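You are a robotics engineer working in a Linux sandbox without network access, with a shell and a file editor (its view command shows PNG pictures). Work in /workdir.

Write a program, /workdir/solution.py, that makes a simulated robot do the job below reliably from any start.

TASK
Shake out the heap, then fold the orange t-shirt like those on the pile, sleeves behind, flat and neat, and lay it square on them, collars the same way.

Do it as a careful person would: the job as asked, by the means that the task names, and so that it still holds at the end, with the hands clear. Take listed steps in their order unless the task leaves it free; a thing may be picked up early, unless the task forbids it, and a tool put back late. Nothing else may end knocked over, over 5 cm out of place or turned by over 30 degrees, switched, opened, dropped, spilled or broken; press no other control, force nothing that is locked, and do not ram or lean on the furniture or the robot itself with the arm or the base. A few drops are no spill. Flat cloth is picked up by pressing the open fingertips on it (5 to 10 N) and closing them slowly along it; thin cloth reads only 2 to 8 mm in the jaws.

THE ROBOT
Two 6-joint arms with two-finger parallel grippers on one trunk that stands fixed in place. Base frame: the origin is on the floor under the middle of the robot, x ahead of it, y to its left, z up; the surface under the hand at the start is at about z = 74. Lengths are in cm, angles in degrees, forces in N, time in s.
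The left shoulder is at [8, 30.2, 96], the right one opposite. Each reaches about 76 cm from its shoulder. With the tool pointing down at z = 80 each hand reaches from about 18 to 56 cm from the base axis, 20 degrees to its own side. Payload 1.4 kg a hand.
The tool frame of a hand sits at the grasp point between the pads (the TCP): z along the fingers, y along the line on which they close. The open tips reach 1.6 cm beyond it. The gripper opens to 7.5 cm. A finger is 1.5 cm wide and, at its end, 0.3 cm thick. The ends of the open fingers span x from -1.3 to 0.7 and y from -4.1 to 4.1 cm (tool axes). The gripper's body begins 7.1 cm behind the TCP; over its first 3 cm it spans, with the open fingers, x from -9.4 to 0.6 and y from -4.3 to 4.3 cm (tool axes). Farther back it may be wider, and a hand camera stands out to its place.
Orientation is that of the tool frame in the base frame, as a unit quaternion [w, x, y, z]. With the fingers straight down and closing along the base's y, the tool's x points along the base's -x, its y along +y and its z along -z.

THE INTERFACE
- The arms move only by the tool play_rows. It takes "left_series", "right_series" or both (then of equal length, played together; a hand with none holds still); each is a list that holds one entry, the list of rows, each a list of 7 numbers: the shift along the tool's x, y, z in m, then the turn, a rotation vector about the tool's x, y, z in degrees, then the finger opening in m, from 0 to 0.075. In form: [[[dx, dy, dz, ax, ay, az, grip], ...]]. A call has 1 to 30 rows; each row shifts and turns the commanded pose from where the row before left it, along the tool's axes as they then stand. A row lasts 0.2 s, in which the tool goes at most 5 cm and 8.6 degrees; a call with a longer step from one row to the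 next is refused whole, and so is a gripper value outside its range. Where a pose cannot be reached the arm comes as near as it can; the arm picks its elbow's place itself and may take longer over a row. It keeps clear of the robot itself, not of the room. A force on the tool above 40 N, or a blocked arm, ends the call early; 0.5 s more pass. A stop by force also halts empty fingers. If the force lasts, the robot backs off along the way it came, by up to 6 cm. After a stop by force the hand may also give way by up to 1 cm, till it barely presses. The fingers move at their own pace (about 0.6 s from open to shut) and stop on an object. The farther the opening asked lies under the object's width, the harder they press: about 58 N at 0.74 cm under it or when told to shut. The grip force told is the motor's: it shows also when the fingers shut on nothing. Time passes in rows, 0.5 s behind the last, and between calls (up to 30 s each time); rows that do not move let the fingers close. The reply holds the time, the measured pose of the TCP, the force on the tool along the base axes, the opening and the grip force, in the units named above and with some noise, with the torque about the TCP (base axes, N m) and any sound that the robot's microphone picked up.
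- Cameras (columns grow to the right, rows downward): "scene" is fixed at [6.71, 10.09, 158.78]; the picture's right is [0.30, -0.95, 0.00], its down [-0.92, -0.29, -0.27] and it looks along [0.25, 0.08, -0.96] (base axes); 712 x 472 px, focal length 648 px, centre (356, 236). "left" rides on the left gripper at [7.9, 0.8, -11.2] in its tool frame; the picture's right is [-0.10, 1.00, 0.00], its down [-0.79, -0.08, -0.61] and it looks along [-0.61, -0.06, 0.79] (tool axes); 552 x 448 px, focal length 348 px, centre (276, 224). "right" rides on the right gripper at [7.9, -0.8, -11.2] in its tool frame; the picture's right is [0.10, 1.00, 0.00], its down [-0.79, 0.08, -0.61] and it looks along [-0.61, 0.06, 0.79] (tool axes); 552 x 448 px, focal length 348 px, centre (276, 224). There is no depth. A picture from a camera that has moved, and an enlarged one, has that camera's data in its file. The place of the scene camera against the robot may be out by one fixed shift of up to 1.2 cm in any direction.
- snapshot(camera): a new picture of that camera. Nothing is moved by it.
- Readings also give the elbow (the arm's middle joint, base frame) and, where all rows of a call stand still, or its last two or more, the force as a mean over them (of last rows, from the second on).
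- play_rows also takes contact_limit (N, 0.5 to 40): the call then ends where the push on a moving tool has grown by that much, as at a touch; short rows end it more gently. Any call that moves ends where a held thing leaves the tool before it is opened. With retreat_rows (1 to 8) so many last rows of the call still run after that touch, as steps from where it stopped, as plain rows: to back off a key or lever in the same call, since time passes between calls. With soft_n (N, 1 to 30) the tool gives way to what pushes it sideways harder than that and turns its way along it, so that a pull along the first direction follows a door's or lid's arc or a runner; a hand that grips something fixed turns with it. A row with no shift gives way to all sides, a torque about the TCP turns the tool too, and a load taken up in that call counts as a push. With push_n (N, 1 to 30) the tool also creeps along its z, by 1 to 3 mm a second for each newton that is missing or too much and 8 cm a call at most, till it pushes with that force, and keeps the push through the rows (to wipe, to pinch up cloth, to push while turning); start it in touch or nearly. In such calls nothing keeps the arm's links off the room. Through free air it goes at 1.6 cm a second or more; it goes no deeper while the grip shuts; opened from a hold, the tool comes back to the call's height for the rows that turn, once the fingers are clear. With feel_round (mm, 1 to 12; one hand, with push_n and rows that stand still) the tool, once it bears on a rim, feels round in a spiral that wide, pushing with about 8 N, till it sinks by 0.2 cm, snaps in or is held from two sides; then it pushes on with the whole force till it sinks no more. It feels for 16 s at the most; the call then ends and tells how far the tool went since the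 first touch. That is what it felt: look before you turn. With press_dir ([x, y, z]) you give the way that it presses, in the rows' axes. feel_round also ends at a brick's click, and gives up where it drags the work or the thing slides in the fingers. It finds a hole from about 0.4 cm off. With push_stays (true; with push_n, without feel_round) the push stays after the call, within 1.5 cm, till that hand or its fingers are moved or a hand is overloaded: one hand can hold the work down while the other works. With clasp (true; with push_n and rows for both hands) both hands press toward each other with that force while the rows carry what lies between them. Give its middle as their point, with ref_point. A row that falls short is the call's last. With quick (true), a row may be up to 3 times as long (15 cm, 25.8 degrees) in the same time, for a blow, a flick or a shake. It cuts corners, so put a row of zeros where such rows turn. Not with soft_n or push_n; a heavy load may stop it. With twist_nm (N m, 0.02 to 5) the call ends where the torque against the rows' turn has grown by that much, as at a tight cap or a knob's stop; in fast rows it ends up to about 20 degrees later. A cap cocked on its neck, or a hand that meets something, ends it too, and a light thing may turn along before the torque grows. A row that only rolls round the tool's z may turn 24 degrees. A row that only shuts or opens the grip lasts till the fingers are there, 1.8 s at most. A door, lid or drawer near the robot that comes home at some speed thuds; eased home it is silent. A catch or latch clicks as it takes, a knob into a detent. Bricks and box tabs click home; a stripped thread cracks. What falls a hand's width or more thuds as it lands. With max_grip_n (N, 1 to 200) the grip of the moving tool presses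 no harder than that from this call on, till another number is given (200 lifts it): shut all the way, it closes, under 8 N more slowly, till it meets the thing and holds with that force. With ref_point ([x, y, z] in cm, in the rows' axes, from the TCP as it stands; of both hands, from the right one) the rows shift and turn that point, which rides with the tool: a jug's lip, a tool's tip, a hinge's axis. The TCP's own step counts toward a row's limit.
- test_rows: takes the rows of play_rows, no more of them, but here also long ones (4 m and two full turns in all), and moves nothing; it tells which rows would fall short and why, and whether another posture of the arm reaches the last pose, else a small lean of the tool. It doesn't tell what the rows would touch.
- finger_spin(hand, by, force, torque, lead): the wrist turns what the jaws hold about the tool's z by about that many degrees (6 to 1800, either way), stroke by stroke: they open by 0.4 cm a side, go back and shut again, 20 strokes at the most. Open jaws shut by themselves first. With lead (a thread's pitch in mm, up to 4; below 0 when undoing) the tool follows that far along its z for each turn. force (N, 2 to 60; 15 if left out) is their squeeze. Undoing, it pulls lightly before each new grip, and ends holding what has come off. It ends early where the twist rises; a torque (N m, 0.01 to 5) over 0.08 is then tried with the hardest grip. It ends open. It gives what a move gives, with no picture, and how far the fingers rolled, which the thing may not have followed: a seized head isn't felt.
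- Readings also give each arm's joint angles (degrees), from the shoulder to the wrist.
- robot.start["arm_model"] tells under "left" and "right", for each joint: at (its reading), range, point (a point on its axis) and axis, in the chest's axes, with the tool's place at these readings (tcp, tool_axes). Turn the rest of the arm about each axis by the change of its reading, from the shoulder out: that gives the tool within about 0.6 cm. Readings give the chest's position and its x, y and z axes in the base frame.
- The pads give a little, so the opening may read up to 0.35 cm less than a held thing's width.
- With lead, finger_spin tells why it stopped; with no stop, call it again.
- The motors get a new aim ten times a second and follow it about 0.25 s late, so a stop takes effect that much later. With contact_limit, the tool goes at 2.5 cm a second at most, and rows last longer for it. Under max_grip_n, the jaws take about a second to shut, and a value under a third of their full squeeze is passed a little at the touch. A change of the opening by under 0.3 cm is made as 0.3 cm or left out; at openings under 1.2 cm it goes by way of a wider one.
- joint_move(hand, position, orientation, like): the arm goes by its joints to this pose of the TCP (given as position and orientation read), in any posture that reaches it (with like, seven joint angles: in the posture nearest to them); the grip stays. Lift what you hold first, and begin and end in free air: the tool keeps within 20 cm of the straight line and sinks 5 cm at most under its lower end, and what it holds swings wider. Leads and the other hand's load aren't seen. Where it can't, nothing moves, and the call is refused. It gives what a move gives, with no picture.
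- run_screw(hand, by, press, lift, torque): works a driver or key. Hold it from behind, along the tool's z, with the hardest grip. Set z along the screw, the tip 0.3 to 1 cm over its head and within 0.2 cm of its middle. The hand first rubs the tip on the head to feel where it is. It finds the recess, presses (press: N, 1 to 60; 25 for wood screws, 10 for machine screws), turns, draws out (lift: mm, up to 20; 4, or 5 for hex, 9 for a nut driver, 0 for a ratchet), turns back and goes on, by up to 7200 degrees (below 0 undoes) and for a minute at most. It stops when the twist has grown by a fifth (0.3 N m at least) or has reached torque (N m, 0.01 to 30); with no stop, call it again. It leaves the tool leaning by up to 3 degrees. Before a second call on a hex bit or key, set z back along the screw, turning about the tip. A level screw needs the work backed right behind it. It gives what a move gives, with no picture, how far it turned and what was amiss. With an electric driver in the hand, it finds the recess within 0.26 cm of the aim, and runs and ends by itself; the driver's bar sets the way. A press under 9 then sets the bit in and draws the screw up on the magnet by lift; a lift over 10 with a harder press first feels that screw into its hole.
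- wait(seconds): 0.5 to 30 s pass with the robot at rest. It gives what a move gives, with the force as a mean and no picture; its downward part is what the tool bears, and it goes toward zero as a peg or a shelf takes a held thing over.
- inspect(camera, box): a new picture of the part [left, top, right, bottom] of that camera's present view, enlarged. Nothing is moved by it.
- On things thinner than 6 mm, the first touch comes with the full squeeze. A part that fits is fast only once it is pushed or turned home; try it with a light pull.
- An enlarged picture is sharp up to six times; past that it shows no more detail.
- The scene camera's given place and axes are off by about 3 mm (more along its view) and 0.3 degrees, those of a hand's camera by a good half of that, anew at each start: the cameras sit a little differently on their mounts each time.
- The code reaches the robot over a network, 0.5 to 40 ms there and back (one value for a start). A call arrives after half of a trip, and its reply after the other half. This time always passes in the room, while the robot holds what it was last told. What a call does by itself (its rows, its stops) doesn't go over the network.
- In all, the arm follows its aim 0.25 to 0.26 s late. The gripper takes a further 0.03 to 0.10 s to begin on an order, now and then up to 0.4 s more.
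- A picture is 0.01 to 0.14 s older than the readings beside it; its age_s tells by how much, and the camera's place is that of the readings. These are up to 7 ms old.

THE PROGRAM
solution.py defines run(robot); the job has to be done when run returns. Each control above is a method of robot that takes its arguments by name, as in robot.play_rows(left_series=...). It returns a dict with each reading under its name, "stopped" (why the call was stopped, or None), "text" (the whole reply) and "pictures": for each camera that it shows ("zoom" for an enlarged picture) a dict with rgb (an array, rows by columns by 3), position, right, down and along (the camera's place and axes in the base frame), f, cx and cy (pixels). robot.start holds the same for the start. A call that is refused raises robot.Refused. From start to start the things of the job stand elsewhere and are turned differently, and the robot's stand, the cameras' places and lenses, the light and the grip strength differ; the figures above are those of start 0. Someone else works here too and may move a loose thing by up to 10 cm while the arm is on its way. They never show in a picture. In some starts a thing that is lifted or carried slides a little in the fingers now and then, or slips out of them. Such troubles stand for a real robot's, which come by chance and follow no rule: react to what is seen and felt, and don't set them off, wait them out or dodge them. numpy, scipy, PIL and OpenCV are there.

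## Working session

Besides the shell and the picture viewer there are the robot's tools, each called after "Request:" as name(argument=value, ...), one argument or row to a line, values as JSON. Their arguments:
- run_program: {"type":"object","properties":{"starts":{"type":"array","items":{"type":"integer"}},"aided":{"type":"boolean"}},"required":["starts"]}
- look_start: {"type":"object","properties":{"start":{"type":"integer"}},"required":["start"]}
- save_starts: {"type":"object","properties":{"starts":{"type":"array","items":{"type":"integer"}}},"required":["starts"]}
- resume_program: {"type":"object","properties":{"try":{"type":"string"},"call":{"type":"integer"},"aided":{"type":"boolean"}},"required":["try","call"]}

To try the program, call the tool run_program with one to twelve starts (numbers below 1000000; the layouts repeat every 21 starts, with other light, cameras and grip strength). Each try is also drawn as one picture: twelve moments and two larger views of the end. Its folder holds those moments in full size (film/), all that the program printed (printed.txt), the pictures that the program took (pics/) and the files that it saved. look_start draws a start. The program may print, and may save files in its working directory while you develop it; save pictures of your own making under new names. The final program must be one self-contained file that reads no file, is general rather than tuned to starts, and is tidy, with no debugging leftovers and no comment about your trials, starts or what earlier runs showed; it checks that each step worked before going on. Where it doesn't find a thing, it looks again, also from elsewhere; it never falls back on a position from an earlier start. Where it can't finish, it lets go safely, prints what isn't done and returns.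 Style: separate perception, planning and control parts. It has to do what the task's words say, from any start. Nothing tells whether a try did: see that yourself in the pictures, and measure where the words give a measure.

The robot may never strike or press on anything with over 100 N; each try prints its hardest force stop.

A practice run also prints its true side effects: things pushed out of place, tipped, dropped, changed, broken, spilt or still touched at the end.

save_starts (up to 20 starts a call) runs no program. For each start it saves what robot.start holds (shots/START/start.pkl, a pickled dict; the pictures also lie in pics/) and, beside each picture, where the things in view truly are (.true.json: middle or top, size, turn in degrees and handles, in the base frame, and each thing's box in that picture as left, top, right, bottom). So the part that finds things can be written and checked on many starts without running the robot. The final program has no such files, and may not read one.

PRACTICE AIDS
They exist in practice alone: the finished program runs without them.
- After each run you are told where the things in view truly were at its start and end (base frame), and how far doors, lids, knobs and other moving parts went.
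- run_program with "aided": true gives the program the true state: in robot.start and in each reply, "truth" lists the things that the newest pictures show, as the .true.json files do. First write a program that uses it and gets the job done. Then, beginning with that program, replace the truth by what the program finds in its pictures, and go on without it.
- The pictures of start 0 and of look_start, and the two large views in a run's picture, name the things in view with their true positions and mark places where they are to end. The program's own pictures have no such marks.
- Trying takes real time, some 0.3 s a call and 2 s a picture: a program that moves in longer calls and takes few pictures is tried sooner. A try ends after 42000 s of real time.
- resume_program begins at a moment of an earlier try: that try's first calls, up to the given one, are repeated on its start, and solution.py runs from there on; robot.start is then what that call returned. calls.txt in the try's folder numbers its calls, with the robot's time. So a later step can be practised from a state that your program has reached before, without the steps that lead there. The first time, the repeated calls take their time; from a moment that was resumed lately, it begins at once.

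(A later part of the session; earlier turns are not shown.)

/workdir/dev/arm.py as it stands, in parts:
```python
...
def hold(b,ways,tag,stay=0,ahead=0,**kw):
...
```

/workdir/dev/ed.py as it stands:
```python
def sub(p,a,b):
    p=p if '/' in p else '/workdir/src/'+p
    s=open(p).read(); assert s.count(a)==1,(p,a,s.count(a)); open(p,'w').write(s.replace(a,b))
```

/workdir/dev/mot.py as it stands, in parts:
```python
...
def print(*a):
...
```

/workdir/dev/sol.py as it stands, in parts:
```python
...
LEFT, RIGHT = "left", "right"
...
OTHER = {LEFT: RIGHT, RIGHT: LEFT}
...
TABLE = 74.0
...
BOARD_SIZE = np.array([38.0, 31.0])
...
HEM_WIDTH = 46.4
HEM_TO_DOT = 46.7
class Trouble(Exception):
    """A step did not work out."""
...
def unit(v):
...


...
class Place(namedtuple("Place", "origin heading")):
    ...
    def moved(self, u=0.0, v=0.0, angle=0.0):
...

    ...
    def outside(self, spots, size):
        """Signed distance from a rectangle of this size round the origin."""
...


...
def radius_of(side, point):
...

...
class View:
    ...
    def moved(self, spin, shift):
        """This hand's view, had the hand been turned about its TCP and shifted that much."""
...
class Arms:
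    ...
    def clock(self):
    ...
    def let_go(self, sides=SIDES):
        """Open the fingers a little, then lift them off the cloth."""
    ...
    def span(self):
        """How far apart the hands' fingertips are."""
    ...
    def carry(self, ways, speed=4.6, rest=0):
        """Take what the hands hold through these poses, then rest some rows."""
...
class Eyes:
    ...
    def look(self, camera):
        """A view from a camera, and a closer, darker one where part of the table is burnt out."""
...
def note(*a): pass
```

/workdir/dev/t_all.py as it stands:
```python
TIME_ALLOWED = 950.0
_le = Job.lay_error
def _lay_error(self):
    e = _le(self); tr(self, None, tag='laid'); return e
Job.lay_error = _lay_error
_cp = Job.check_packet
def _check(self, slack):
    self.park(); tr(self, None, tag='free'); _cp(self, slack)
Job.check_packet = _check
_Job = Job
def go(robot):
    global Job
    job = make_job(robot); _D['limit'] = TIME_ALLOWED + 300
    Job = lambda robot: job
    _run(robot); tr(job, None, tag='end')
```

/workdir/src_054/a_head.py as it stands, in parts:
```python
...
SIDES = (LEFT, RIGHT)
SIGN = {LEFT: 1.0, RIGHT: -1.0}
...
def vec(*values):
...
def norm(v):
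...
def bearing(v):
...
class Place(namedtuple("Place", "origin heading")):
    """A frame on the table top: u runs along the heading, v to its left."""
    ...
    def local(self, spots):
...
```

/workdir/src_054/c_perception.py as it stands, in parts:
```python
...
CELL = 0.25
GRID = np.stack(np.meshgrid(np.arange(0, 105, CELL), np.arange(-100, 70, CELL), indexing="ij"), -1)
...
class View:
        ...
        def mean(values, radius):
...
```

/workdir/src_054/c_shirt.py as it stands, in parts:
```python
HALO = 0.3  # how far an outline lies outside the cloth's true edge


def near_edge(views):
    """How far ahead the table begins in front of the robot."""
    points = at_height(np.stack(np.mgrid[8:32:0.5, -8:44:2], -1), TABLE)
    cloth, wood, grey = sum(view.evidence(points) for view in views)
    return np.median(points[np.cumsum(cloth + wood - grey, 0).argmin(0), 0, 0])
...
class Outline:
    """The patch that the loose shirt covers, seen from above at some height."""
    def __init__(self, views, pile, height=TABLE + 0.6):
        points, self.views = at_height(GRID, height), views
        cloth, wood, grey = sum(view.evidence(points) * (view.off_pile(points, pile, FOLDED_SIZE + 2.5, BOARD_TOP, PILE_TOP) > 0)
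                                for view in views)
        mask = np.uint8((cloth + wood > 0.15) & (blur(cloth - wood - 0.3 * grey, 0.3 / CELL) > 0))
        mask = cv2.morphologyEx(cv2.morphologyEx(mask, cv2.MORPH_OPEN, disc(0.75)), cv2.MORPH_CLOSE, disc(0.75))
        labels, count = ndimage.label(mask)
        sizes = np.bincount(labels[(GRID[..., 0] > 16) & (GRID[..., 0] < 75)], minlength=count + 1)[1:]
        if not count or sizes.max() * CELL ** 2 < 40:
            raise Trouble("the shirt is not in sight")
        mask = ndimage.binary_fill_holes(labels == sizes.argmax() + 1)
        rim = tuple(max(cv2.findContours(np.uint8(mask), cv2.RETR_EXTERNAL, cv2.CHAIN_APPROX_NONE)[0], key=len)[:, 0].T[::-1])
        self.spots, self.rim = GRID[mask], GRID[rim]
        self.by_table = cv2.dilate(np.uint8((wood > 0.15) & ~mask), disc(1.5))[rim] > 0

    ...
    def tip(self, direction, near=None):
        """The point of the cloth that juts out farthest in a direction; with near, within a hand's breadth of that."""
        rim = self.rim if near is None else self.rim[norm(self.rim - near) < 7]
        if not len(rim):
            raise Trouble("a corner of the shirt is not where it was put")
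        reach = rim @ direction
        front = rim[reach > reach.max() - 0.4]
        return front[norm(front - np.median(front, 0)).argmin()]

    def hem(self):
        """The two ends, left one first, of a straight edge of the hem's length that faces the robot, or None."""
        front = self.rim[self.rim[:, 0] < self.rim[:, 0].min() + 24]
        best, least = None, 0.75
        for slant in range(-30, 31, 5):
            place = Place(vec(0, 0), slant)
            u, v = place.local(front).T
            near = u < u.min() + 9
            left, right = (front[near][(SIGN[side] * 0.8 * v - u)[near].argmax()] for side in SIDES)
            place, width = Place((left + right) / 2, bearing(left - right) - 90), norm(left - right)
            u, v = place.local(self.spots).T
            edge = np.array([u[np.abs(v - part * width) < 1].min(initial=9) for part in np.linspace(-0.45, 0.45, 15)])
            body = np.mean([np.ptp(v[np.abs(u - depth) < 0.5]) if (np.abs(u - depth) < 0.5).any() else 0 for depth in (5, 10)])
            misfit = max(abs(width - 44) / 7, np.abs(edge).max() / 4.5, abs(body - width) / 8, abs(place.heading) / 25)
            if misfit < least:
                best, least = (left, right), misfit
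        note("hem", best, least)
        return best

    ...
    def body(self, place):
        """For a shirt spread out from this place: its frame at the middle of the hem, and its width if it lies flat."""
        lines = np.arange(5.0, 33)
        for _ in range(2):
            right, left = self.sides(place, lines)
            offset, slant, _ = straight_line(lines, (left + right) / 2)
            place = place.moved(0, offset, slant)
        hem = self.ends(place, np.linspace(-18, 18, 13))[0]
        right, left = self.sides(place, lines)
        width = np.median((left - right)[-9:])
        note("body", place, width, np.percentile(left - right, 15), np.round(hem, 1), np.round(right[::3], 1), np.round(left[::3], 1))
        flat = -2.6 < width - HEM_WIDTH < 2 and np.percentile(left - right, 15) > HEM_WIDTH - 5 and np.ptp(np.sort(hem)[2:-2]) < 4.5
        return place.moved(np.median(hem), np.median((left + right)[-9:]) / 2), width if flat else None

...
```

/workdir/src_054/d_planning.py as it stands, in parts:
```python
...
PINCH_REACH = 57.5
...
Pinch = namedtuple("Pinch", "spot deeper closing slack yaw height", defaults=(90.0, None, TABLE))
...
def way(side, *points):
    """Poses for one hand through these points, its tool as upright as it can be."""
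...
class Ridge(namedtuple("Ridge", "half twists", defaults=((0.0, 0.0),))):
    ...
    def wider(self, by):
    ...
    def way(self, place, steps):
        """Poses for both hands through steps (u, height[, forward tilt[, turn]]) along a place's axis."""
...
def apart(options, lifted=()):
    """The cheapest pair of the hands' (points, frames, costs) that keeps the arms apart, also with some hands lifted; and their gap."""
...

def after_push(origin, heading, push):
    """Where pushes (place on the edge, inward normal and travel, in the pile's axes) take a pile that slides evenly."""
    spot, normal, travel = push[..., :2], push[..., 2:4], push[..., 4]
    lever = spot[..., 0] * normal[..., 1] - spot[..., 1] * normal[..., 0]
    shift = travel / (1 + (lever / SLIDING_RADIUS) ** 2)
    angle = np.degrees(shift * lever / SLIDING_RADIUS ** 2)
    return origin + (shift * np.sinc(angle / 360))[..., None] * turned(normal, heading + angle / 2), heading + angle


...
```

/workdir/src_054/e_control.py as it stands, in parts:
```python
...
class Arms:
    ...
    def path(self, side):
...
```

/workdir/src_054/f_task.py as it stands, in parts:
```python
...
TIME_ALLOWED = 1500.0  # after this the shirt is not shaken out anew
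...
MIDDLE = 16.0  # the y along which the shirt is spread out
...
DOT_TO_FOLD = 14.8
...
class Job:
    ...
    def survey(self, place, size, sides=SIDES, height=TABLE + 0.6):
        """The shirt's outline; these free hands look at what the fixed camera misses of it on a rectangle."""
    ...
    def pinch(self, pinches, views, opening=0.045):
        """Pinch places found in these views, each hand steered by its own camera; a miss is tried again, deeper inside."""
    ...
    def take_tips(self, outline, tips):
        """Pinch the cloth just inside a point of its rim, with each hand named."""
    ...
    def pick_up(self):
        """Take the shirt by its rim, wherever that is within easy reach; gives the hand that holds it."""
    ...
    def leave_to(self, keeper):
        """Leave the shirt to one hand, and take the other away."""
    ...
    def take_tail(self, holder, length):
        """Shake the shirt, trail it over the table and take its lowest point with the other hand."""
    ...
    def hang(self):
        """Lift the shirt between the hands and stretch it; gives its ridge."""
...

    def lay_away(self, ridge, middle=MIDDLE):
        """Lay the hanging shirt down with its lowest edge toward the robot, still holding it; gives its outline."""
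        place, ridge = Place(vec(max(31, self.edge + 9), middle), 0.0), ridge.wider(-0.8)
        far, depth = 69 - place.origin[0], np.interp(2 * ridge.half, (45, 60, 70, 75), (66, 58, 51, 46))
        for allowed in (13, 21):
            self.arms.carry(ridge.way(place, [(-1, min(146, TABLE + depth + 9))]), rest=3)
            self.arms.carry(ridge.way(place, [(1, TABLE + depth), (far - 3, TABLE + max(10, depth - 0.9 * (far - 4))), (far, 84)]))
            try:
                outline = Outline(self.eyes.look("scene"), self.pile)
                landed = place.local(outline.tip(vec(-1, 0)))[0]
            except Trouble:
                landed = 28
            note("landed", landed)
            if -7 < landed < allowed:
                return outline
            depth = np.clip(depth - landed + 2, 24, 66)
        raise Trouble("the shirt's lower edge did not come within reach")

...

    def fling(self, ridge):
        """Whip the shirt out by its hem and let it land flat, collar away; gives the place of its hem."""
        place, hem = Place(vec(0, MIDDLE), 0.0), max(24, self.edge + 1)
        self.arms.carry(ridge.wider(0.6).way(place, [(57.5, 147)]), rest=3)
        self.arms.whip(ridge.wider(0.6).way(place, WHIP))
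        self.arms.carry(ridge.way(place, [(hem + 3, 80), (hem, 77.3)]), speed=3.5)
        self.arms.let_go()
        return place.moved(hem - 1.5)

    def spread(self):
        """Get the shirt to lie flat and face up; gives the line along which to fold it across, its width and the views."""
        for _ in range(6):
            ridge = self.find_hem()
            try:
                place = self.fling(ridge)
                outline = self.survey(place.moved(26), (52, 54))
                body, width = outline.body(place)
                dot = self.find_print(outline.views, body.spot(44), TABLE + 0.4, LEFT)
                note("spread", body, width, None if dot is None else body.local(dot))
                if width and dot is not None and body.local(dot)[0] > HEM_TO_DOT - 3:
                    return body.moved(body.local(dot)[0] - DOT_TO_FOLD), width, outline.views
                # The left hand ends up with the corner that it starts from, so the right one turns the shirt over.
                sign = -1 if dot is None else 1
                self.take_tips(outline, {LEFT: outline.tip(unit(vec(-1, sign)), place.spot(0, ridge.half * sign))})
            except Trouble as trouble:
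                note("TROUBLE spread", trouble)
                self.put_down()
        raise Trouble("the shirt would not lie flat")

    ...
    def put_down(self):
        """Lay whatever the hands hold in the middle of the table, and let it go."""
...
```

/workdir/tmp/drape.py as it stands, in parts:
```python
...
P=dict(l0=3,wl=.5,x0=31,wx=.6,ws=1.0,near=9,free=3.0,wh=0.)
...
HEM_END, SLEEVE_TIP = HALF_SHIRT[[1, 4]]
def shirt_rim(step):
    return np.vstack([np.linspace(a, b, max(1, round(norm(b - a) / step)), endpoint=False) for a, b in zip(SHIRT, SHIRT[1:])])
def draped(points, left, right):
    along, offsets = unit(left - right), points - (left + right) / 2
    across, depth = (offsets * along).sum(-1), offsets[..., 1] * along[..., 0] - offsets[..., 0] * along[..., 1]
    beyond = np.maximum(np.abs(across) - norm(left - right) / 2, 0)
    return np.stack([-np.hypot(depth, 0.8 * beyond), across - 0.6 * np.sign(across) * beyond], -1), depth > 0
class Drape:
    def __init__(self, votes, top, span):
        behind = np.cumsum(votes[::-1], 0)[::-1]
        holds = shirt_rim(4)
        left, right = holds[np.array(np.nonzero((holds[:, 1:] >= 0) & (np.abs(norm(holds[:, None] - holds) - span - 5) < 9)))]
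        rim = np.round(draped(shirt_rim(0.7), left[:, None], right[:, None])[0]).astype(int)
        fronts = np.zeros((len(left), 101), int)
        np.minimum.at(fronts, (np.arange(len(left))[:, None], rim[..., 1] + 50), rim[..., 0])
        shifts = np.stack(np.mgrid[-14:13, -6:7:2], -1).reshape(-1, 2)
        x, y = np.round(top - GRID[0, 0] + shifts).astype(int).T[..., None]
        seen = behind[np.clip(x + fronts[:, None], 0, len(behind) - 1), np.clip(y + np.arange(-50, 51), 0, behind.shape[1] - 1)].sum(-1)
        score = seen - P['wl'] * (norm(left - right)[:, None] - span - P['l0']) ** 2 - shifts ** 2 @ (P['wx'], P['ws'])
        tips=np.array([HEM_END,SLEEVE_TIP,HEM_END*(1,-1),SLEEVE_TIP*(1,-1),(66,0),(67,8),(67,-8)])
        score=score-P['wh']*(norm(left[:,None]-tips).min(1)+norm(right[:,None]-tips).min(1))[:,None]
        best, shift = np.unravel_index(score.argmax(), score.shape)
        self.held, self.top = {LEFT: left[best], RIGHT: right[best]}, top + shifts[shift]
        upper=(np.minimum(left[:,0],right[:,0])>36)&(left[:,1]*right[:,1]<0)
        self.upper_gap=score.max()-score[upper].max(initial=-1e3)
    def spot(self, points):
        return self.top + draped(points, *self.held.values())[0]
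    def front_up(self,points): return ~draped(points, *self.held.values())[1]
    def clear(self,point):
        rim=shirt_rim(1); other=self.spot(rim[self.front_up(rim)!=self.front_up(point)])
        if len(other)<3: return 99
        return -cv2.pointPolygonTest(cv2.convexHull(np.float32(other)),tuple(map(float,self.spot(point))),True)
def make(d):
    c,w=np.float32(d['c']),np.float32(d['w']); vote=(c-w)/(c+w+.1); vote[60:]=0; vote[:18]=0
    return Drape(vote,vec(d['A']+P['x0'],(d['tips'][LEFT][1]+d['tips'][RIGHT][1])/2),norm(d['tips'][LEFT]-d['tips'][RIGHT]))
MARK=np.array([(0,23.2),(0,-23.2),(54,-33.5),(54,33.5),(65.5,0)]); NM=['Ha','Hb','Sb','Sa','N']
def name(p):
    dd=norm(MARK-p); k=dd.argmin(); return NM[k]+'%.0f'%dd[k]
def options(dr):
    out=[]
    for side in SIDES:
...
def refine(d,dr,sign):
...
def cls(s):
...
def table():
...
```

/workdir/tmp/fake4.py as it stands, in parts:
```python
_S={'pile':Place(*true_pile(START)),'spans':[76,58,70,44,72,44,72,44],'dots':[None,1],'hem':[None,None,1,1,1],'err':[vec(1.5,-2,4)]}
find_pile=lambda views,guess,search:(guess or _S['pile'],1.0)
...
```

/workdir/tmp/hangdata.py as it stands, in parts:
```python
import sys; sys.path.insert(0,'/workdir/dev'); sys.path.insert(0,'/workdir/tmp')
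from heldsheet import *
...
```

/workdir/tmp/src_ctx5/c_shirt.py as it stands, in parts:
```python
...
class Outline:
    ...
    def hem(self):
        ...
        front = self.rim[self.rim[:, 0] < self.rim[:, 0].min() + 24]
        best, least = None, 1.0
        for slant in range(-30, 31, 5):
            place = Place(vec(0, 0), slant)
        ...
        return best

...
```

View /workdir/tmp/m.png

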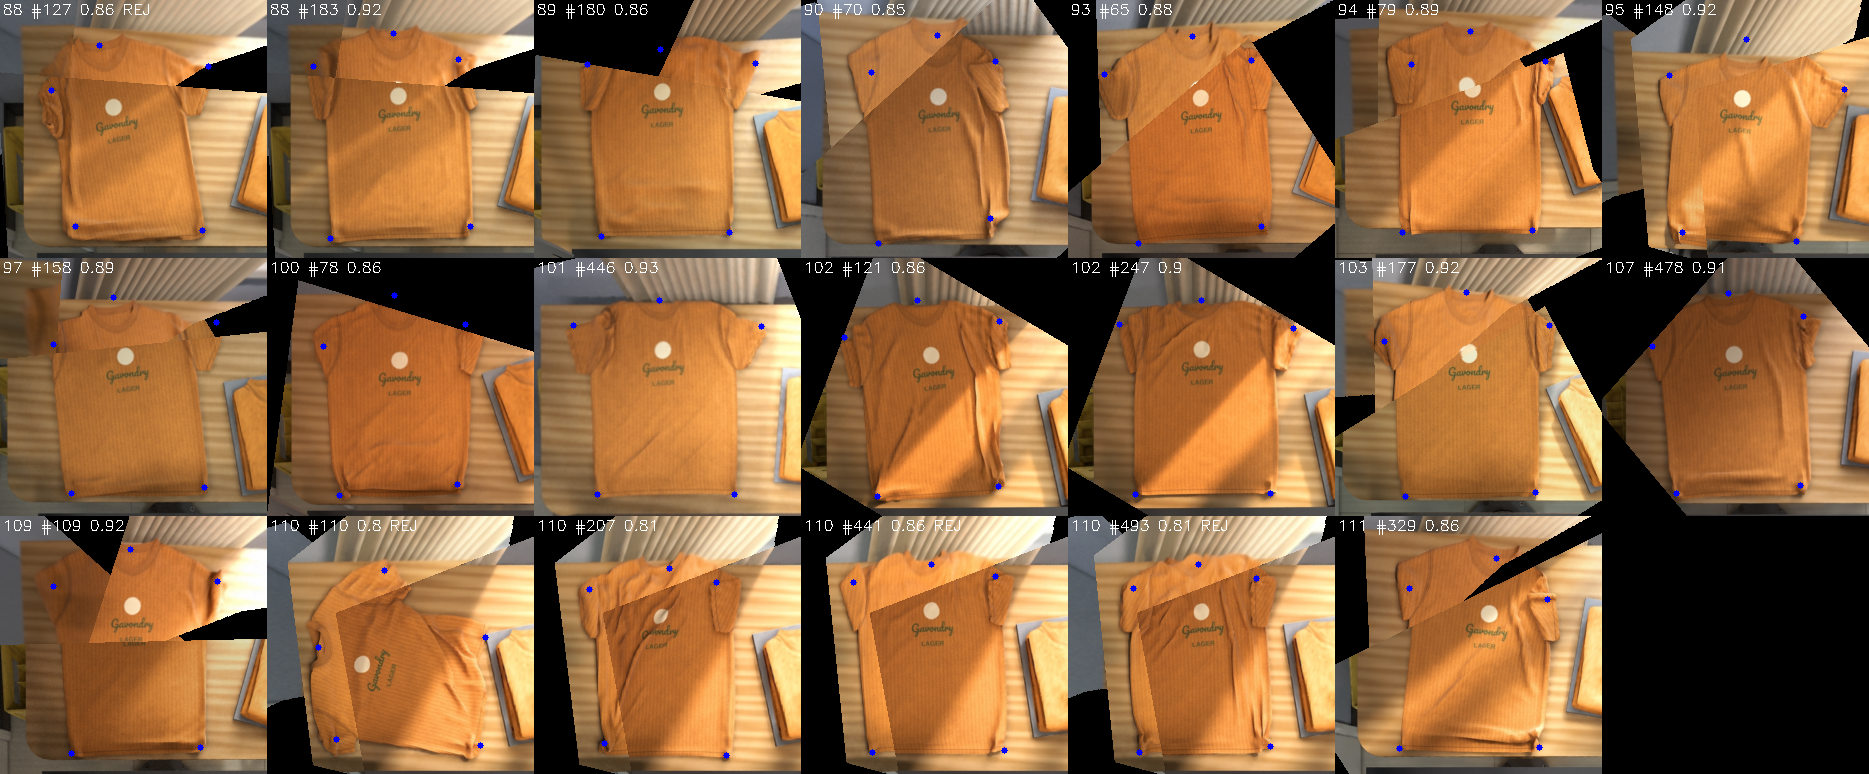

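```bash
cd /workdir; cat > tmp/hemeval.py <<'E'
import sys; sys.path.insert(0,'/workdir/tmp')
from drape2 import *
P['wh']=3
def outline(d):
    o=Outline.__new__(Outline); o.rim=d['rim']; o.by_table=d['bt']; m=np.zeros(GRID.shape[:2],'u1')
    cv2.fillPoly(m,[np.int32(np.round((d['rim']-GRID[0,0])/CELL))[:,::-1]],1); o.spots=GRID[m>0]; return o
def hem(self):
    front = self.rim[self.rim[:, 0] < self.rim[:, 0].min() + 24]
    best, least = None, 9
    for slant in range(-30, 31, 5):
        place = Place(vec(0, 0), slant)
        u, v = place.local(front).T
        near = u < u.min() + 9
        left, right = (front[near][(SIGN[side] * 0.8 * v - u)[near].argmax()] for side in SIDES)
        place, width = Place((left + right) / 2, bearing(left - right) - 90), norm(left - right)
        u, v = place.local(self.spots).T
        edge = np.array([u[np.abs(v - part * width) < 1].min(initial=9) for part in np.linspace(-0.45, 0.45, 15)])
        body = np.mean([np.ptp(v[np.abs(u - depth) < 0.5]) if (np.abs(u - depth) < 0.5).any() else 0 for depth in (5, 10)])
        parts=(abs(width - 44) / 7, np.abs(edge).max() / 4.5, abs(body - width) / 8, abs(place.heading) / 25)
        if max(parts) < least: best, least = (left, right,parts,width), max(parts)
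    return best,least
rows=[]
for d in D:
    dr=make(d)
    if dr.upper_gap>=40: continue
    o=outline(d); b,l=hem(o)
    if b is None: continue
    e=[norm(d['marks'][:2,:2]-p).min() for p in b[:2]]; seen=[d['bt'][norm(d['rim']-p)<3].mean() for p in b[:2]]
    rows.append((l,d['run'][9:],d['call'],d['s'],round(dr.upper_gap),np.round(e,1),np.round(b[2],2).tolist(),round(b[3],1),np.round(seen,1)))
for r in sorted(rows,key=lambda r:r[0]):
    if r[0]>.45 or max(r[5])>5 or r[4]>0: print('%.2f'%r[0],*r[1:])
print(len(rows))
E
python3 tmp/hemeval.py
```

```text
0.45 104 349 Sb4,Sa1 0 [1.2 1.9] [0.11, 0.45, 0.28, 0.04] 43.3 [1. 1.]
0.46 79 48 Sb2,Sa8 0 [1.5 0.9] [0.17, 0.46, 0.3, 0.15] 42.8 [1. 1.]
0.48 94 64 Sa2,Sb0 0 [3.8 0.6] [0.4, 0.4, 0.48, 0.21] 41.2 [1. 1.]
0.48 84 49 Sb3,Sa6 0 [1.  4.4] [0.32, 0.48, 0.21, 0.05] 41.8 [1. 1.]
0.50 78 65 Sb3,Sa2 0 [2.  1.6] [0.36, 0.38, 0.5, 0.01] 41.5 [1. 1.]
0.52 85 55 Sb2,Sa1 0 [3.  1.3] [0.52, 0.48, 0.47, 0.3] 40.3 [1. 1.]
0.52 103 161 Sa9,Sb1 0 [0.5 1.1] [0.03, 0.52, 0.11, 0.35] 43.8 [1. 1.]
0.53 83 45 Sb2,Sa6 0 [1.3 3.3] [0.5, 0.53, 0.36, 0.03] 40.5 [1. 1.]
0.54 76 122 Sb3,Sa3 0 [3.2 2.1] [0.42, 0.54, 0.36, 0.13] 41.1 [1. 1.]
0.56 85 125 Sa0,Sb4 0 [1.8 3.1] [0.39, 0.53, 0.56, 0.01] 41.3 [1. 1.]
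0.57 86 47 Sb3,Sa1 0 [3.2 2.8] [0.43, 0.57, 0.52, 0.06] 41.0 [1. 1.]
0.61 110 478 Sa1,Sb5 0 [0.9 0.9] [0.21, 0.35, 0.14, 0.61] 42.5 [1.  0.7]
0.62 102 232 Sa10,Sb5 0 [0.4 0.3] [0.16, 0.36, 0.26, 0.62] 45.1 [1. 1.]
0.62 83 162 Sb3,Sa2 0 [2.7 1.7] [0.13, 0.62, 0.37, 0.29] 43.1 [1. 1.]
0.62 110 307 Sa1,Sb5 0 [4.9 1.2] [0.62, 0.56, 0.57, 0.32] 39.6 [1.  0.7]
0.63 102 105 Sa8,Sb4 0 [1.8 3.3] [0.62, 0.63, 0.55, 0.22] 39.7 [1. 1.]
0.64 88 111 Sa5,Sb2 0 [3.3 1.9] [0.18, 0.64, 0.38, 0.07] 42.8 [1. 1.]
0.66 90 54 Sa3,Sb4 0 [1.5 2.7] [0.51, 0.66, 0.21, 0.43] 40.5 [1. 1.]
0.67 108 98 Sb2,Sa1 0 [4.3 0.5] [0.64, 0.67, 0.56, 0.0] 39.5 [1. 1.]
0.67 89 122 Sa7,Sb3 0 [1.6 2.6] [0.6, 0.67, 0.6, 0.13] 39.8 [1. 1.]
0.71 88 56 Sb2,Sa8 0 [2.5 3.1] [0.71, 0.63, 0.41, 0.06] 39.0 [1. 1.]
0.71 77 67 Sa1,Sb1 0 [2.3 5. ] [0.71, 0.65, 0.58, 0.04] 39.0 [1. 1.]
0.72 105 272 Sb2,Sa3 0 [6.8 0.5] [0.72, 0.55, 0.6, 0.44] 39.0 [1. 1.]
0.74 100 63 Sa2,Sb3 0 [1.6 2.6] [0.74, 0.47, 0.44, 0.15] 38.8 [1. 1.]
0.74 99 85 Sa4,Sb1 0 [1.  7.4] [0.73, 0.6, 0.74, 0.18] 38.9 [1. 1.]
0.74 76 83 Sb7,Sa2 0 [5.3 2.2] [0.59, 0.66, 0.74, 0.3] 39.8 [1. 1.]
0.76 108 53 Sa8,Sb7 0 [2.5 5.2] [0.76, 0.72, 0.64, 0.34] 38.7 [1. 1.]
0.80 107 402 Sb7,Sa1 0 [3.7 3.8] [0.8, 0.78, 0.08, 0.19] 38.4 [1. 1.]
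0.81 110 420 Sa4,Sb3 0 [6.4 0.4] [0.81, 0.34, 0.18, 0.13] 38.3 [0.7 1. ]
0.83 110 532 Sa1,Sb6 0 [0.7 6.6] [0.83, 0.62, 0.36, 0.73] 38.2 [1. 1.]
0.85 103 97 Sb9,Sa3 0 [3.3 5.8] [0.85, 0.85, 0.68, 0.14] 38.1 [1. 1.]
0.88 108 410 Sa2,Sb4 0 [2.2 0.5] [0.88, 0.57, 0.77, 0.77] 37.9 [1. 1.]
0.89 102 565 Sb5,Sa1 0 [4.  2.9] [0.86, 0.89, 0.69, 0.26] 38.0 [1. 1.]
0.95 99 128 Sa1,Sb4 0 [1.2 7.3] [0.95, 0.57, 0.32, 0.4] 37.3 [1. 1.]
0.98 102 387 Sb9,Sa2 0 [7.1 0.4] [0.98, 0.98, 0.42, 0.79] 37.2 [1. 1.]
1.07 105 260 Sb2,Ha1 28 [38.6 15. ] [0.03, 1.07, 0.53, 0.68] 44.2 [1. 1.]
1.11 106 483 Sa2,Sb2 0 [2.8 4.2] [1.11, 0.23, 0.44, 0.53] 36.2 [1. 1.]
1.19 76 54 Hb2,Sb11 0 [10.2 51.2] [0.38, 1.19, 0.49, 0.31] 41.4 [1. 1.]
1.22 86 35 Sb3,Ha1 27 [46.7 34.5] [0.12, 1.22, 0.96, 0.74] 44.8 [1. 1.]
1.32 104 307 Hb12,Sb7 21 [18.3 48.3] [0.04, 1.32, 0.46, 1.02] 44.3 [1. 1.]
1.48 95 127 Sa1,Sb3 0 [12.1  1.6] [1.48, 0.39, 0.12, 0.22] 33.7 [0.7 1. ]
1.63 99 57 Ha1,Sa3 32 [ 7.1 42.6] [1.17, 1.63, 1.29, 1.03] 35.8 [1. 1.]
1.68 107 197 Sa10,Hb0 30 [28.7 32.1] [1.68, 0.72, 0.5, 0.04] 32.3 [1. 1.]
1.99 108 449 Ha0,Sa1 0 [37.4 34.4] [1.99, 0.57, 0.55, 1.75] 30.1 [1. 1.]
2.00 95 61 Sb3,Sa1 0 [14.5  0.7] [2.0, 0.49, 0.08, 0.29] 30.0 [0.7 1. ]
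2.64 105 245 Sa1,Ha1 20 [40.4  8.5] [1.72, 1.32, 2.64, 1.48] 32.0 [1. 1.]
76
```

```bash
cd /workdir; cat > tmp/edit1.py <<'E'
import sys; sys.path.insert(0,'/workdir/dev')
from ed import sub
import re
S='src/c_shirt.py'; F='src/f_task.py'; Pn='src/d_planning.py'
sub(S,'''HALO = 0.3  # how far an outline lies outside the cloth's true edge
''','''HALO = 0.3  # how far an outline lies outside the cloth's true edge
# The flat shirt's corners, as (distance from the hem, distance to the left of its middle).
HALF_SHIRT = np.array([(0, 0), (0, 23.2), (40, 23.2), (40.5, 26), (54, 33.5), (61.5, 22), (67, 8), (65.5, 0)], float)
SHIRT = np.vstack([HALF_SHIRT, HALF_SHIRT[-2::-1] * (1, -1)])
HEM_ENDS, SLEEVE_TIPS = ({side: HALF_SHIRT[corner] * (1, SIGN[side]) for side in SIDES} for corner in (1, 4))
LIKELY_HOLDS = np.array([*HEM_ENDS.values(), *SLEEVE_TIPS.values(), *SHIRT[6:9]])
''')
sub(S,'''        self.spots, self.rim = GRID[mask], GRID[rim]
''','''        self.spots, self.rim, self.votes = GRID[mask], GRID[rim], (cloth - wood) / (cloth + wood + 0.1)
''')
sub(S,'norm(self.rim - near) < 7]','norm(self.rim - near) < 9]')
sub(S,'best, least = None, 0.75','best, least = None, 1.0')
sub(S,'''        flat = -2.6 < width - HEM_WIDTH < 2 and np.percentile''','''        flat = -2.6 < width - HEM_WIDTH < 6 and np.percentile''')
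s=open(S).read()
s+='''

def shirt_rim(step):
    """Points all round the flat shirt, about this far apart."""
    return np.vstack([np.linspace(a, b, max(1, round(norm(b - a) / step)), endpoint=False) for a, b in zip(SHIRT, SHIRT[1:])])


def draped(points, left, right):
    """Where points of the shirt hang (up, left) from the middle between two that are held, and in which of the two layers."""
    along, offsets = unit(left - right), points - (left + right) / 2
    across, depth = (offsets * along).sum(-1), offsets[..., 1] * along[..., 0] - offsets[..., 0] * along[..., 1]
    beyond = np.maximum(np.abs(across) - norm(left - right) / 2, 0)
    return np.stack([-np.hypot(depth, 0.8 * beyond), across - 0.6 * np.sign(across) * beyond], -1), depth > 0


class Drape:
    """Which two points of its rim the shirt hung from, doubled, before it was laid down with its ridge heading for top.

    The shirt's left is taken to be the side that the left hand holds.
    """

    def __init__(self, outline, top, span):
        cells = GRID[::4, ::4]
        votes = outline.votes[::4, ::4] * (np.abs(cells[..., 0] - 38.5) < 21)
        behind, holds = np.cumsum(votes[::-1], 0)[::-1], shirt_rim(4)
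        left, right = holds[np.array(np.nonzero((holds[:, 1:] >= 0) & (np.abs(norm(holds[:, None] - holds) - span - 5) < 9)))]
        rims = np.round(draped(shirt_rim(0.7), left[:, None], right[:, None])[0]).astype(int)
        fronts = np.zeros((len(left), 101), int)
        np.minimum.at(fronts, (np.arange(len(left))[:, None], rims[..., 1] + 50), rims[..., 0])
        shifts = np.stack(np.mgrid[-14:13, -6:7:2], -1).reshape(-1, 2)
        x, y = np.round(top - cells[0, 0] + shifts).astype(int).T[..., None]
        covered = behind[np.clip(x + fronts[:, None], 0, len(behind) - 1), np.clip(y + np.arange(-50, 51), 0, behind.shape[1] - 1)]
        odd = 0.5 * (norm(left - right) - span - 3) ** 2 + 3 * sum(norm(hold[:, None] - LIKELY_HOLDS).min(1) for hold in (left, right))
        score = covered.sum(-1) - odd[:, None] - shifts ** 2 @ (0.6, 1.0)
        best, shift = np.unravel_index(score.argmax(), score.shape)
        self.held, self.top = {LEFT: left[best], RIGHT: right[best]}, top + shifts[shift]
        self.by_shoulders = min(left[best, 0], right[best, 0]) > 36 and right[best, 1] < 0 < left[best, 1]
        note("drape", left[best], right[best], shifts[shift], self.by_shoulders)

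    def spot(self, points):
        """Where these points of the shirt lie on the table."""
        return self.top + draped(points, *self.held.values())[0]

    def lies_free(self, point):
        """Whether a point of the shirt lies well clear of the other layer."""
        rim = shirt_rim(1)
        other = self.spot(rim[draped(rim, *self.held.values())[1] != draped(point, *self.held.values())[1]])
        return len(other) < 3 or cv2.pointPolygonTest(cv2.convexHull(np.float32(other)), self.spot(point).tolist(), True) < -3
'''
open(S,'w').write(s)
sub(Pn,'''def after_push(origin, heading, push):''','''def next_sleeve(drape):
    """The hand that should now move on to the sleeve of its side, as the other has a good hold; None if neither should."""
    costs = {}
    for side, tip in SLEEVE_TIPS.items():
        kept = drape.held[OTHER[side]]
        cost = min(norm(kept - SLEEVE_TIPS[OTHER[side]]), *(15 + 0.2 * norm(kept - end) for end in HEM_ENDS.values()))
        if cost < 24 and norm(kept - tip) > 20 and drape.spot(tip)[0] < 56 and drape.lies_free(tip):
            costs[side] = cost
    return min(costs, key=costs.get, default=None)


def shift_for_pinch(side, spot, pile):
    """How far to the left a spot has to be moved to lie within the hand's reach and clear of the pile."""
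    shifts = np.arange(-20.0, 13)
    spots = spot + shifts[:, None] * (0, 1)
    lack = np.maximum(radius_of(side, spots) - PINCH_REACH + 3.5, 7 - pile.outside(spots, BOARD_SIZE))
    return shifts[(np.abs(shifts) + 5 * np.maximum(lack, 0)).argmin()]


def after_push(origin, heading, push):''')
s=open(F).read()
a=s.index('    def lay_away(self'); b=s.index('    def fling(self')
new='''    def lay_away(self, ridge, middle):
        """Lay the hanging shirt down with its lowest edge toward the robot, still holding it; gives how it hung."""
        place, ridge = Place(vec(max(31, self.edge + 9), middle), 0.0), ridge.wider(-0.8)
        far, depth = 69 - place.origin[0], np.interp(2 * ridge.half, (45, 60, 70, 75), (66, 58, 51, 46))
        for allowed in (13, 21):
            self.arms.carry(ridge.way(place, [(-1, min(146, TABLE + depth + 9))]), rest=3)
            self.arms.carry(ridge.way(place, [(1, TABLE + depth), (far - 3, TABLE + max(10, depth - 0.9 * (far - 4))), (far, 84)]))
            try:
                outline = Outline(self.eyes.look("scene"), self.pile)
                landed = place.local(outline.tip(vec(-1, 0)))[0]
            except Trouble:
                landed = 28
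            note("landed", landed)
            if -7 < landed < allowed:
                return Drape(outline, place.spot(depth), self.arms.span())
            depth = np.clip(depth - landed + 2, 24, 66)
        raise Trouble("the shirt's lower edge did not come within reach")

    def take_hem(self, drape):
        """Let go of the laid shirt's shoulders and pinch both ends of its hem."""
        self.arms.let_go()
        outline = self.survey(Place(drape.spot(vec(4, 0)), 0.0), (24, 62))
        corners = outline.hem()
        if not corners:
            raise Trouble("the hem does not lie straight")
        place = Place(np.mean(corners, 0), bearing(corners[0] - corners[1]) - 90)
        self.pinch({side: Pinch(corner + vec(2.0, -1.5 * SIGN[side]) @ place.axes, vec(1.4, -1.4 * SIGN[side]) @ place.axes,
                                place.heading + 90, 40, place.heading) for side, corner in zip(SIDES, corners)}, outline.views)

    def take_sleeve(self, drape, side):
        """Let go of the laid shirt with this hand and pinch the tip of its sleeve."""
        spot, root = drape.spot(SLEEVE_TIPS[side] - [(0, 0), (1, 5 * SIGN[side])])
        self.arms.let_go([side])
        outline = self.survey(Place(spot, 0.0), (14, 14), [side])
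        self.take_tips(outline, {side: outline.tip(unit(spot - root), spot)})

    def move_on(self, ridge):
        """Lay the shirt down and take its hem if it hung by the shoulders, else a sleeve; gives the hands that did, if any."""
        middle = MIDDLE
        for relaid in (False, True):
            drape = self.lay_away(ridge, middle)
            if drape.by_shoulders:
                self.take_hem(drape)
                return SIDES
            side = next_sleeve(drape)
            if side is None:
                return ()
            shift = shift_for_pinch(side, drape.spot(SLEEVE_TIPS[side]), self.pile)
            note("sleeve", side, drape.spot(SLEEVE_TIPS[side]), shift)
            if abs(shift) < 3 or relaid:
                self.take_sleeve(drape, side)
                return (side,)
            middle += shift + 2 * np.sign(shift)

    def find_hem(self):
        """Shake the shirt out, go on to both sleeves and from there to both ends of the hem; gives that ridge."""
        failures, grips = 0, [(LEFT,)]
        while self.arms.clock() < TIME_ALLOWED:
            holders = self.arms.holders()
            try:
                if not holders:
                    first = self.pick_up()
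                    self.take_tail(first, 60)
                    self.leave_to(OTHER[first])
                elif len(holders) == 1:
                    self.take_tail(holders[0], 76)
                    grips = [(OTHER[holders[0]],)]
                else:
                    ridge, newest = self.hang(), grips[-1]
                    if newest == SIDES and -10 < 2 * ridge.half - HEM_WIDTH < 1.5:
                        return ridge
                    promising = newest != SIDES and 2 * ridge.half > HEM_WIDTH and len(grips) < 5
                    grips.append(self.move_on(ridge) if promising else ())
                    if not grips[-1]:
                        self.leave_to(newest[0])
                failures = 0
            except Trouble as trouble:
                note("TROUBLE hem", trouble)
                failures, holders = failures + 1, self.arms.holders()
                if failures > 5:
                    break
                self.leave_to(holders[0]) if holders and failures < 2 else self.put_down()
        raise Trouble("the hem was not found")

'''
open(F,'w').write(s[:a]+new+s[b:])
sub(F,'''                if width and dot is not None and body.local(dot)[0] > HEM_TO_DOT - 3:
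                    return body.moved(body.local(dot)[0] - DOT_TO_FOLD), width, outline.views
''','''                if width and dot is not None and (np.abs(body.local(dot) - (HEM_TO_DOT, 0)) < (3, 4.5)).all():
                    # Shade beside the shirt can pass for cloth; the print tells on which side.
                    (u, v), spare = body.local(dot), max(0, width - HEM_WIDTH - 0.8) / 2
                    return body.moved(u - DOT_TO_FOLD, np.clip(v, -spare, spare)), width - 2 * spare, outline.views
''')
E
python3 tmp/edit1.py && python3 build.py && cat > tmp/chk_drape.py <<'E'
import sys; sys.path.insert(0,'/workdir/tmp')
import drape2
from drape2 import *
import sol
P['wh']=3
T=collections.defaultdict(collections.Counter); t0=time.time(); sh=collections.Counter()
class O: pass
for d in D:
    o=O(); c,w=np.float32(d['c']),np.float32(d['w']); o.votes=np.kron((c-w)/(c+w+.1),np.ones((4,4)))
    dr=sol.Drape(o,vec(d['A']+31,(d['tips'][LEFT][1]+d['tips'][RIGHT][1])/2),norm(d['tips'][LEFT]-d['tips'][RIGHT]))
    if dr.by_shoulders: res='upper'
    else:
        side=sol.next_sleeve(dr)
        if side is None: res='fallback'
        else:
            p,seen=refine(d,dr,SIGN[side]); spot=dr.spot(sol.SLEEVE_TIPS[side]); p=p if seen else spot
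            dist=norm(d['marks'][:,:2]-p); k=2+dist[2:4].argmin(); kept=d['s'].split(',')[side==LEFT]
            res='MISS' if dist[k]>(9 if seen else 12) else 'OVERLAP' if dist[:2].min()<5 else ('SS' if kept[0]=='S' and kept[:2]!=NM[k] else 'SAME' if kept[0]=='S' else 'NECK' if kept[0]=='N' else 'diag' if kept[1]!=NM[k][1] else 'side')
            s=sol.shift_for_pinch(side,spot,Place(*d['pile'])); sh[cls(d['s']),side,'0' if abs(s)<3 else int(s)]+=1
    T[cls(d['s'])][res]+=1
for c in sorted(T): print('  ',c,dict(T[c].most_common()))
print(sorted(sh.items(),key=str)); print((time.time()-t0)/len(D))
E
python3 tmp/chk_drape.py; cat tmp/hangdata.py | head -30
```

```text
   HN {'diag': 29, 'fallback': 2, 'MISS': 1}
   HN~ {'fallback': 7, 'diag': 2, 'MISS': 2}
   NH~ {'MISS': 1}
   SS {'upper': 68, 'fallback': 8, 'MISS': 1}
   diag {'SS': 51, 'fallback': 7, 'MISS': 4, 'OVERLAP': 2, 'diag': 1}
   diag~ {'SS': 12, 'fallback': 11, 'MISS': 2}
   side {'diag': 9, 'SS': 7, 'upper': 2}
   side~ {'MISS': 1}
[(('HN', 'left', '0'), 1), (('HN', 'right', '0'), 8), (('HN', 'right', 10), 1), (('HN', 'right', 11), 1), (('HN', 'right', 12), 3), (('HN', 'right', 3), 1), (('HN', 'right', 4), 4), (('HN', 'right', 5), 3), (('HN', 'right', 6), 3), (('HN', 'right', 7), 2), (('HN', 'right', 8), 1), (('HN', 'right', 9), 2), (('HN~', 'right', '0'), 2), (('HN~', 'right', -7), 2), (('NH~', 'left', '0'), 1), (('SS', 'left', '0'), 1), (('diag', 'left', '0'), 41), (('diag', 'right', '0'), 13), (('diag', 'right', 12), 4), (('diag~', 'left', '0'), 6), (('diag~', 'right', '0'), 8), (('side', 'right', '0'), 11), (('side', 'right', -18), 1), (('side', 'right', -6), 1), (('side', 'right', -8), 1), (('side', 'right', -9), 1), (('side', 'right', 6), 1), (('side~', 'left', '0'), 1)]
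0.07225345735964568
import sys; sys.path.insert(0,'/workdir/dev'); sys.path.insert(0,'/workdir/tmp')
from heldsheet import *
D=[]
G=GRID[::4,::4]; P=at_height(G,TABLE+.6)
for run,g,s in lays(['042','052','054']):
    r=g[0]; t=shirt_truth(r)
    if not t: continue
    V=[x['load']() for x in g]; pile=pile_of(r)
    c,w,gr=sum(v.evidence(P)*(v.off_pile(P,pile,FOLDED_SIZE+2.5,BOARD_TOP,PILE_TOP)>0) for v in V)
    tips={a:r['poses'][a][0]+1.6*r['poses'][a][1][:,2] for a in SIDES}
    cmd={a:r['state']['command'][a][0]+1.6*r['state']['command'][a][1][:,2] for a in SIDES}
    try: o=Outline(V,pile); hem=o.hem(); rim,bt=o.rim,o.by_table; spots=o.spots[::3]
    except Trouble: hem=rim=bt=spots=None
    im,px=ortho(V[0],x=(14,80),y=(-30,58),s=3.0)
    D.append(dict(run=run,call=r['call'],s=s,c=np.float16(c),w=np.float16(w),tips=tips,cmd=cmd,marks=np.array(t['own_corners']+[t['neck']]),hem=hem,rim=rim,bt=bt,im=im,pile=tuple(pile),dot=find_dot(V,vec(60,10),TABLE+1)))
pickle.dump(D,open('/workdir/tmp/hang.pkl','wb')); print(len(D))
```

```bash
cd /workdir; python3 - <<'E'
import sys; sys.path.insert(0,'/workdir/dev')
from ed import sub
F='src/f_task.py'
sub(F,'''    def move_on(self, ridge):
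        """Lay the shirt down and take its hem if it hung by the shoulders, else a sleeve; gives the hands that did, if any."""
        middle = MIDDLE
''','''    def move_on(self, ridge, middle):
        """Lay the shirt down and take its hem if it hung by the shoulders, else a sleeve; gives the hands that did, if any."""
''')
sub(F,'''                    grips.append(self.move_on(ridge) if promising else ())
''','''                    # At first a sleeve tends to lie far to the right, by the pile.
                    grips.append(self.move_on(ridge, MIDDLE + 8 * (len(grips) == 1)) if promising else ())
''')
s=open('tmp/fake4.py').read()
s=s.replace("'spans':[76,58,70,44,72,44,72,44]","'spans':[76,55,76,62,43,69,76,62,43]").replace("'hem':[None,None,1,1,1]","'hem':[1,1,1],'held':[((54,33.5),(0,23.2)),((54,33.5),(0,23.2)),((0,23.2),(54,-33.5)),((54,33.5),(54,-33.5)),((0,23.2),(66,0)),((0,23.2),(66,0)),((0,23.2),(54,-33.5)),((54,33.5),(54,-33.5)),((54,33.5),(54,-33.5))]")
s=s.replace("[76,55,76,62,43,69,76,62,43]","[55,76,62,43,69,76,62,43,43]")
s+='''
def _drape(s,outline,top,span):
    l,r=map(np.array,_S['held'].pop(0)); s.held={LEFT:l,RIGHT:r}; s.top=top; s.by_shoulders=min(l[0],r[0])>36; note('drape',l,r,top)
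Drape.__init__=_drape
'''
open('tmp/fake4.py','w').write(s)
E
python3 build.py dev dev/t_all.py; for s in 3 18; do bash dev/dry.sh $s /workdir/tmp/fake4.py; grep -E "drape|sleeve " tmp/dry/log.txt | grep -v '^#'; done
```

```text
#143 [travel<park<tidy_up] 0s t=235.5 | r [ 18.2 -53.  100. 
   drape [54.  33.5] [ 0.  23.2] [92.1 24. ]
   sleeve right [26.3 38.9] -19.0
   drape [54.  33.5] [ 0.  23.2] [92.1  3. ]
   sleeve right [26.3 17.9] 0.0
   drape [ 0.  23.2] [ 54.  -33.5] [77. 16.]
   sleeve left [30.8 25.4] 0.0
   drape [54.  33.5] [ 54.  -33.5] [88.2 16. ]
#208 [travel<park<tidy_up] 0s t=285.5 | r [ 18.2 -53.  100. 
   drape [54.  33.5] [ 0.  23.2] [92.1 24. ]
   sleeve right [26.3 38.9] -19.0
   drape [54.  33.5] [ 0.  23.2] [92.1  3. ]
   sleeve right [26.3 17.9] 0.0
   drape [ 0.  23.2] [ 54.  -33.5] [77. 16.]
   sleeve left [30.8 25.4] 0.0
   drape [54.  33.5] [ 54.  -33.5] [88.2 16. ]
```

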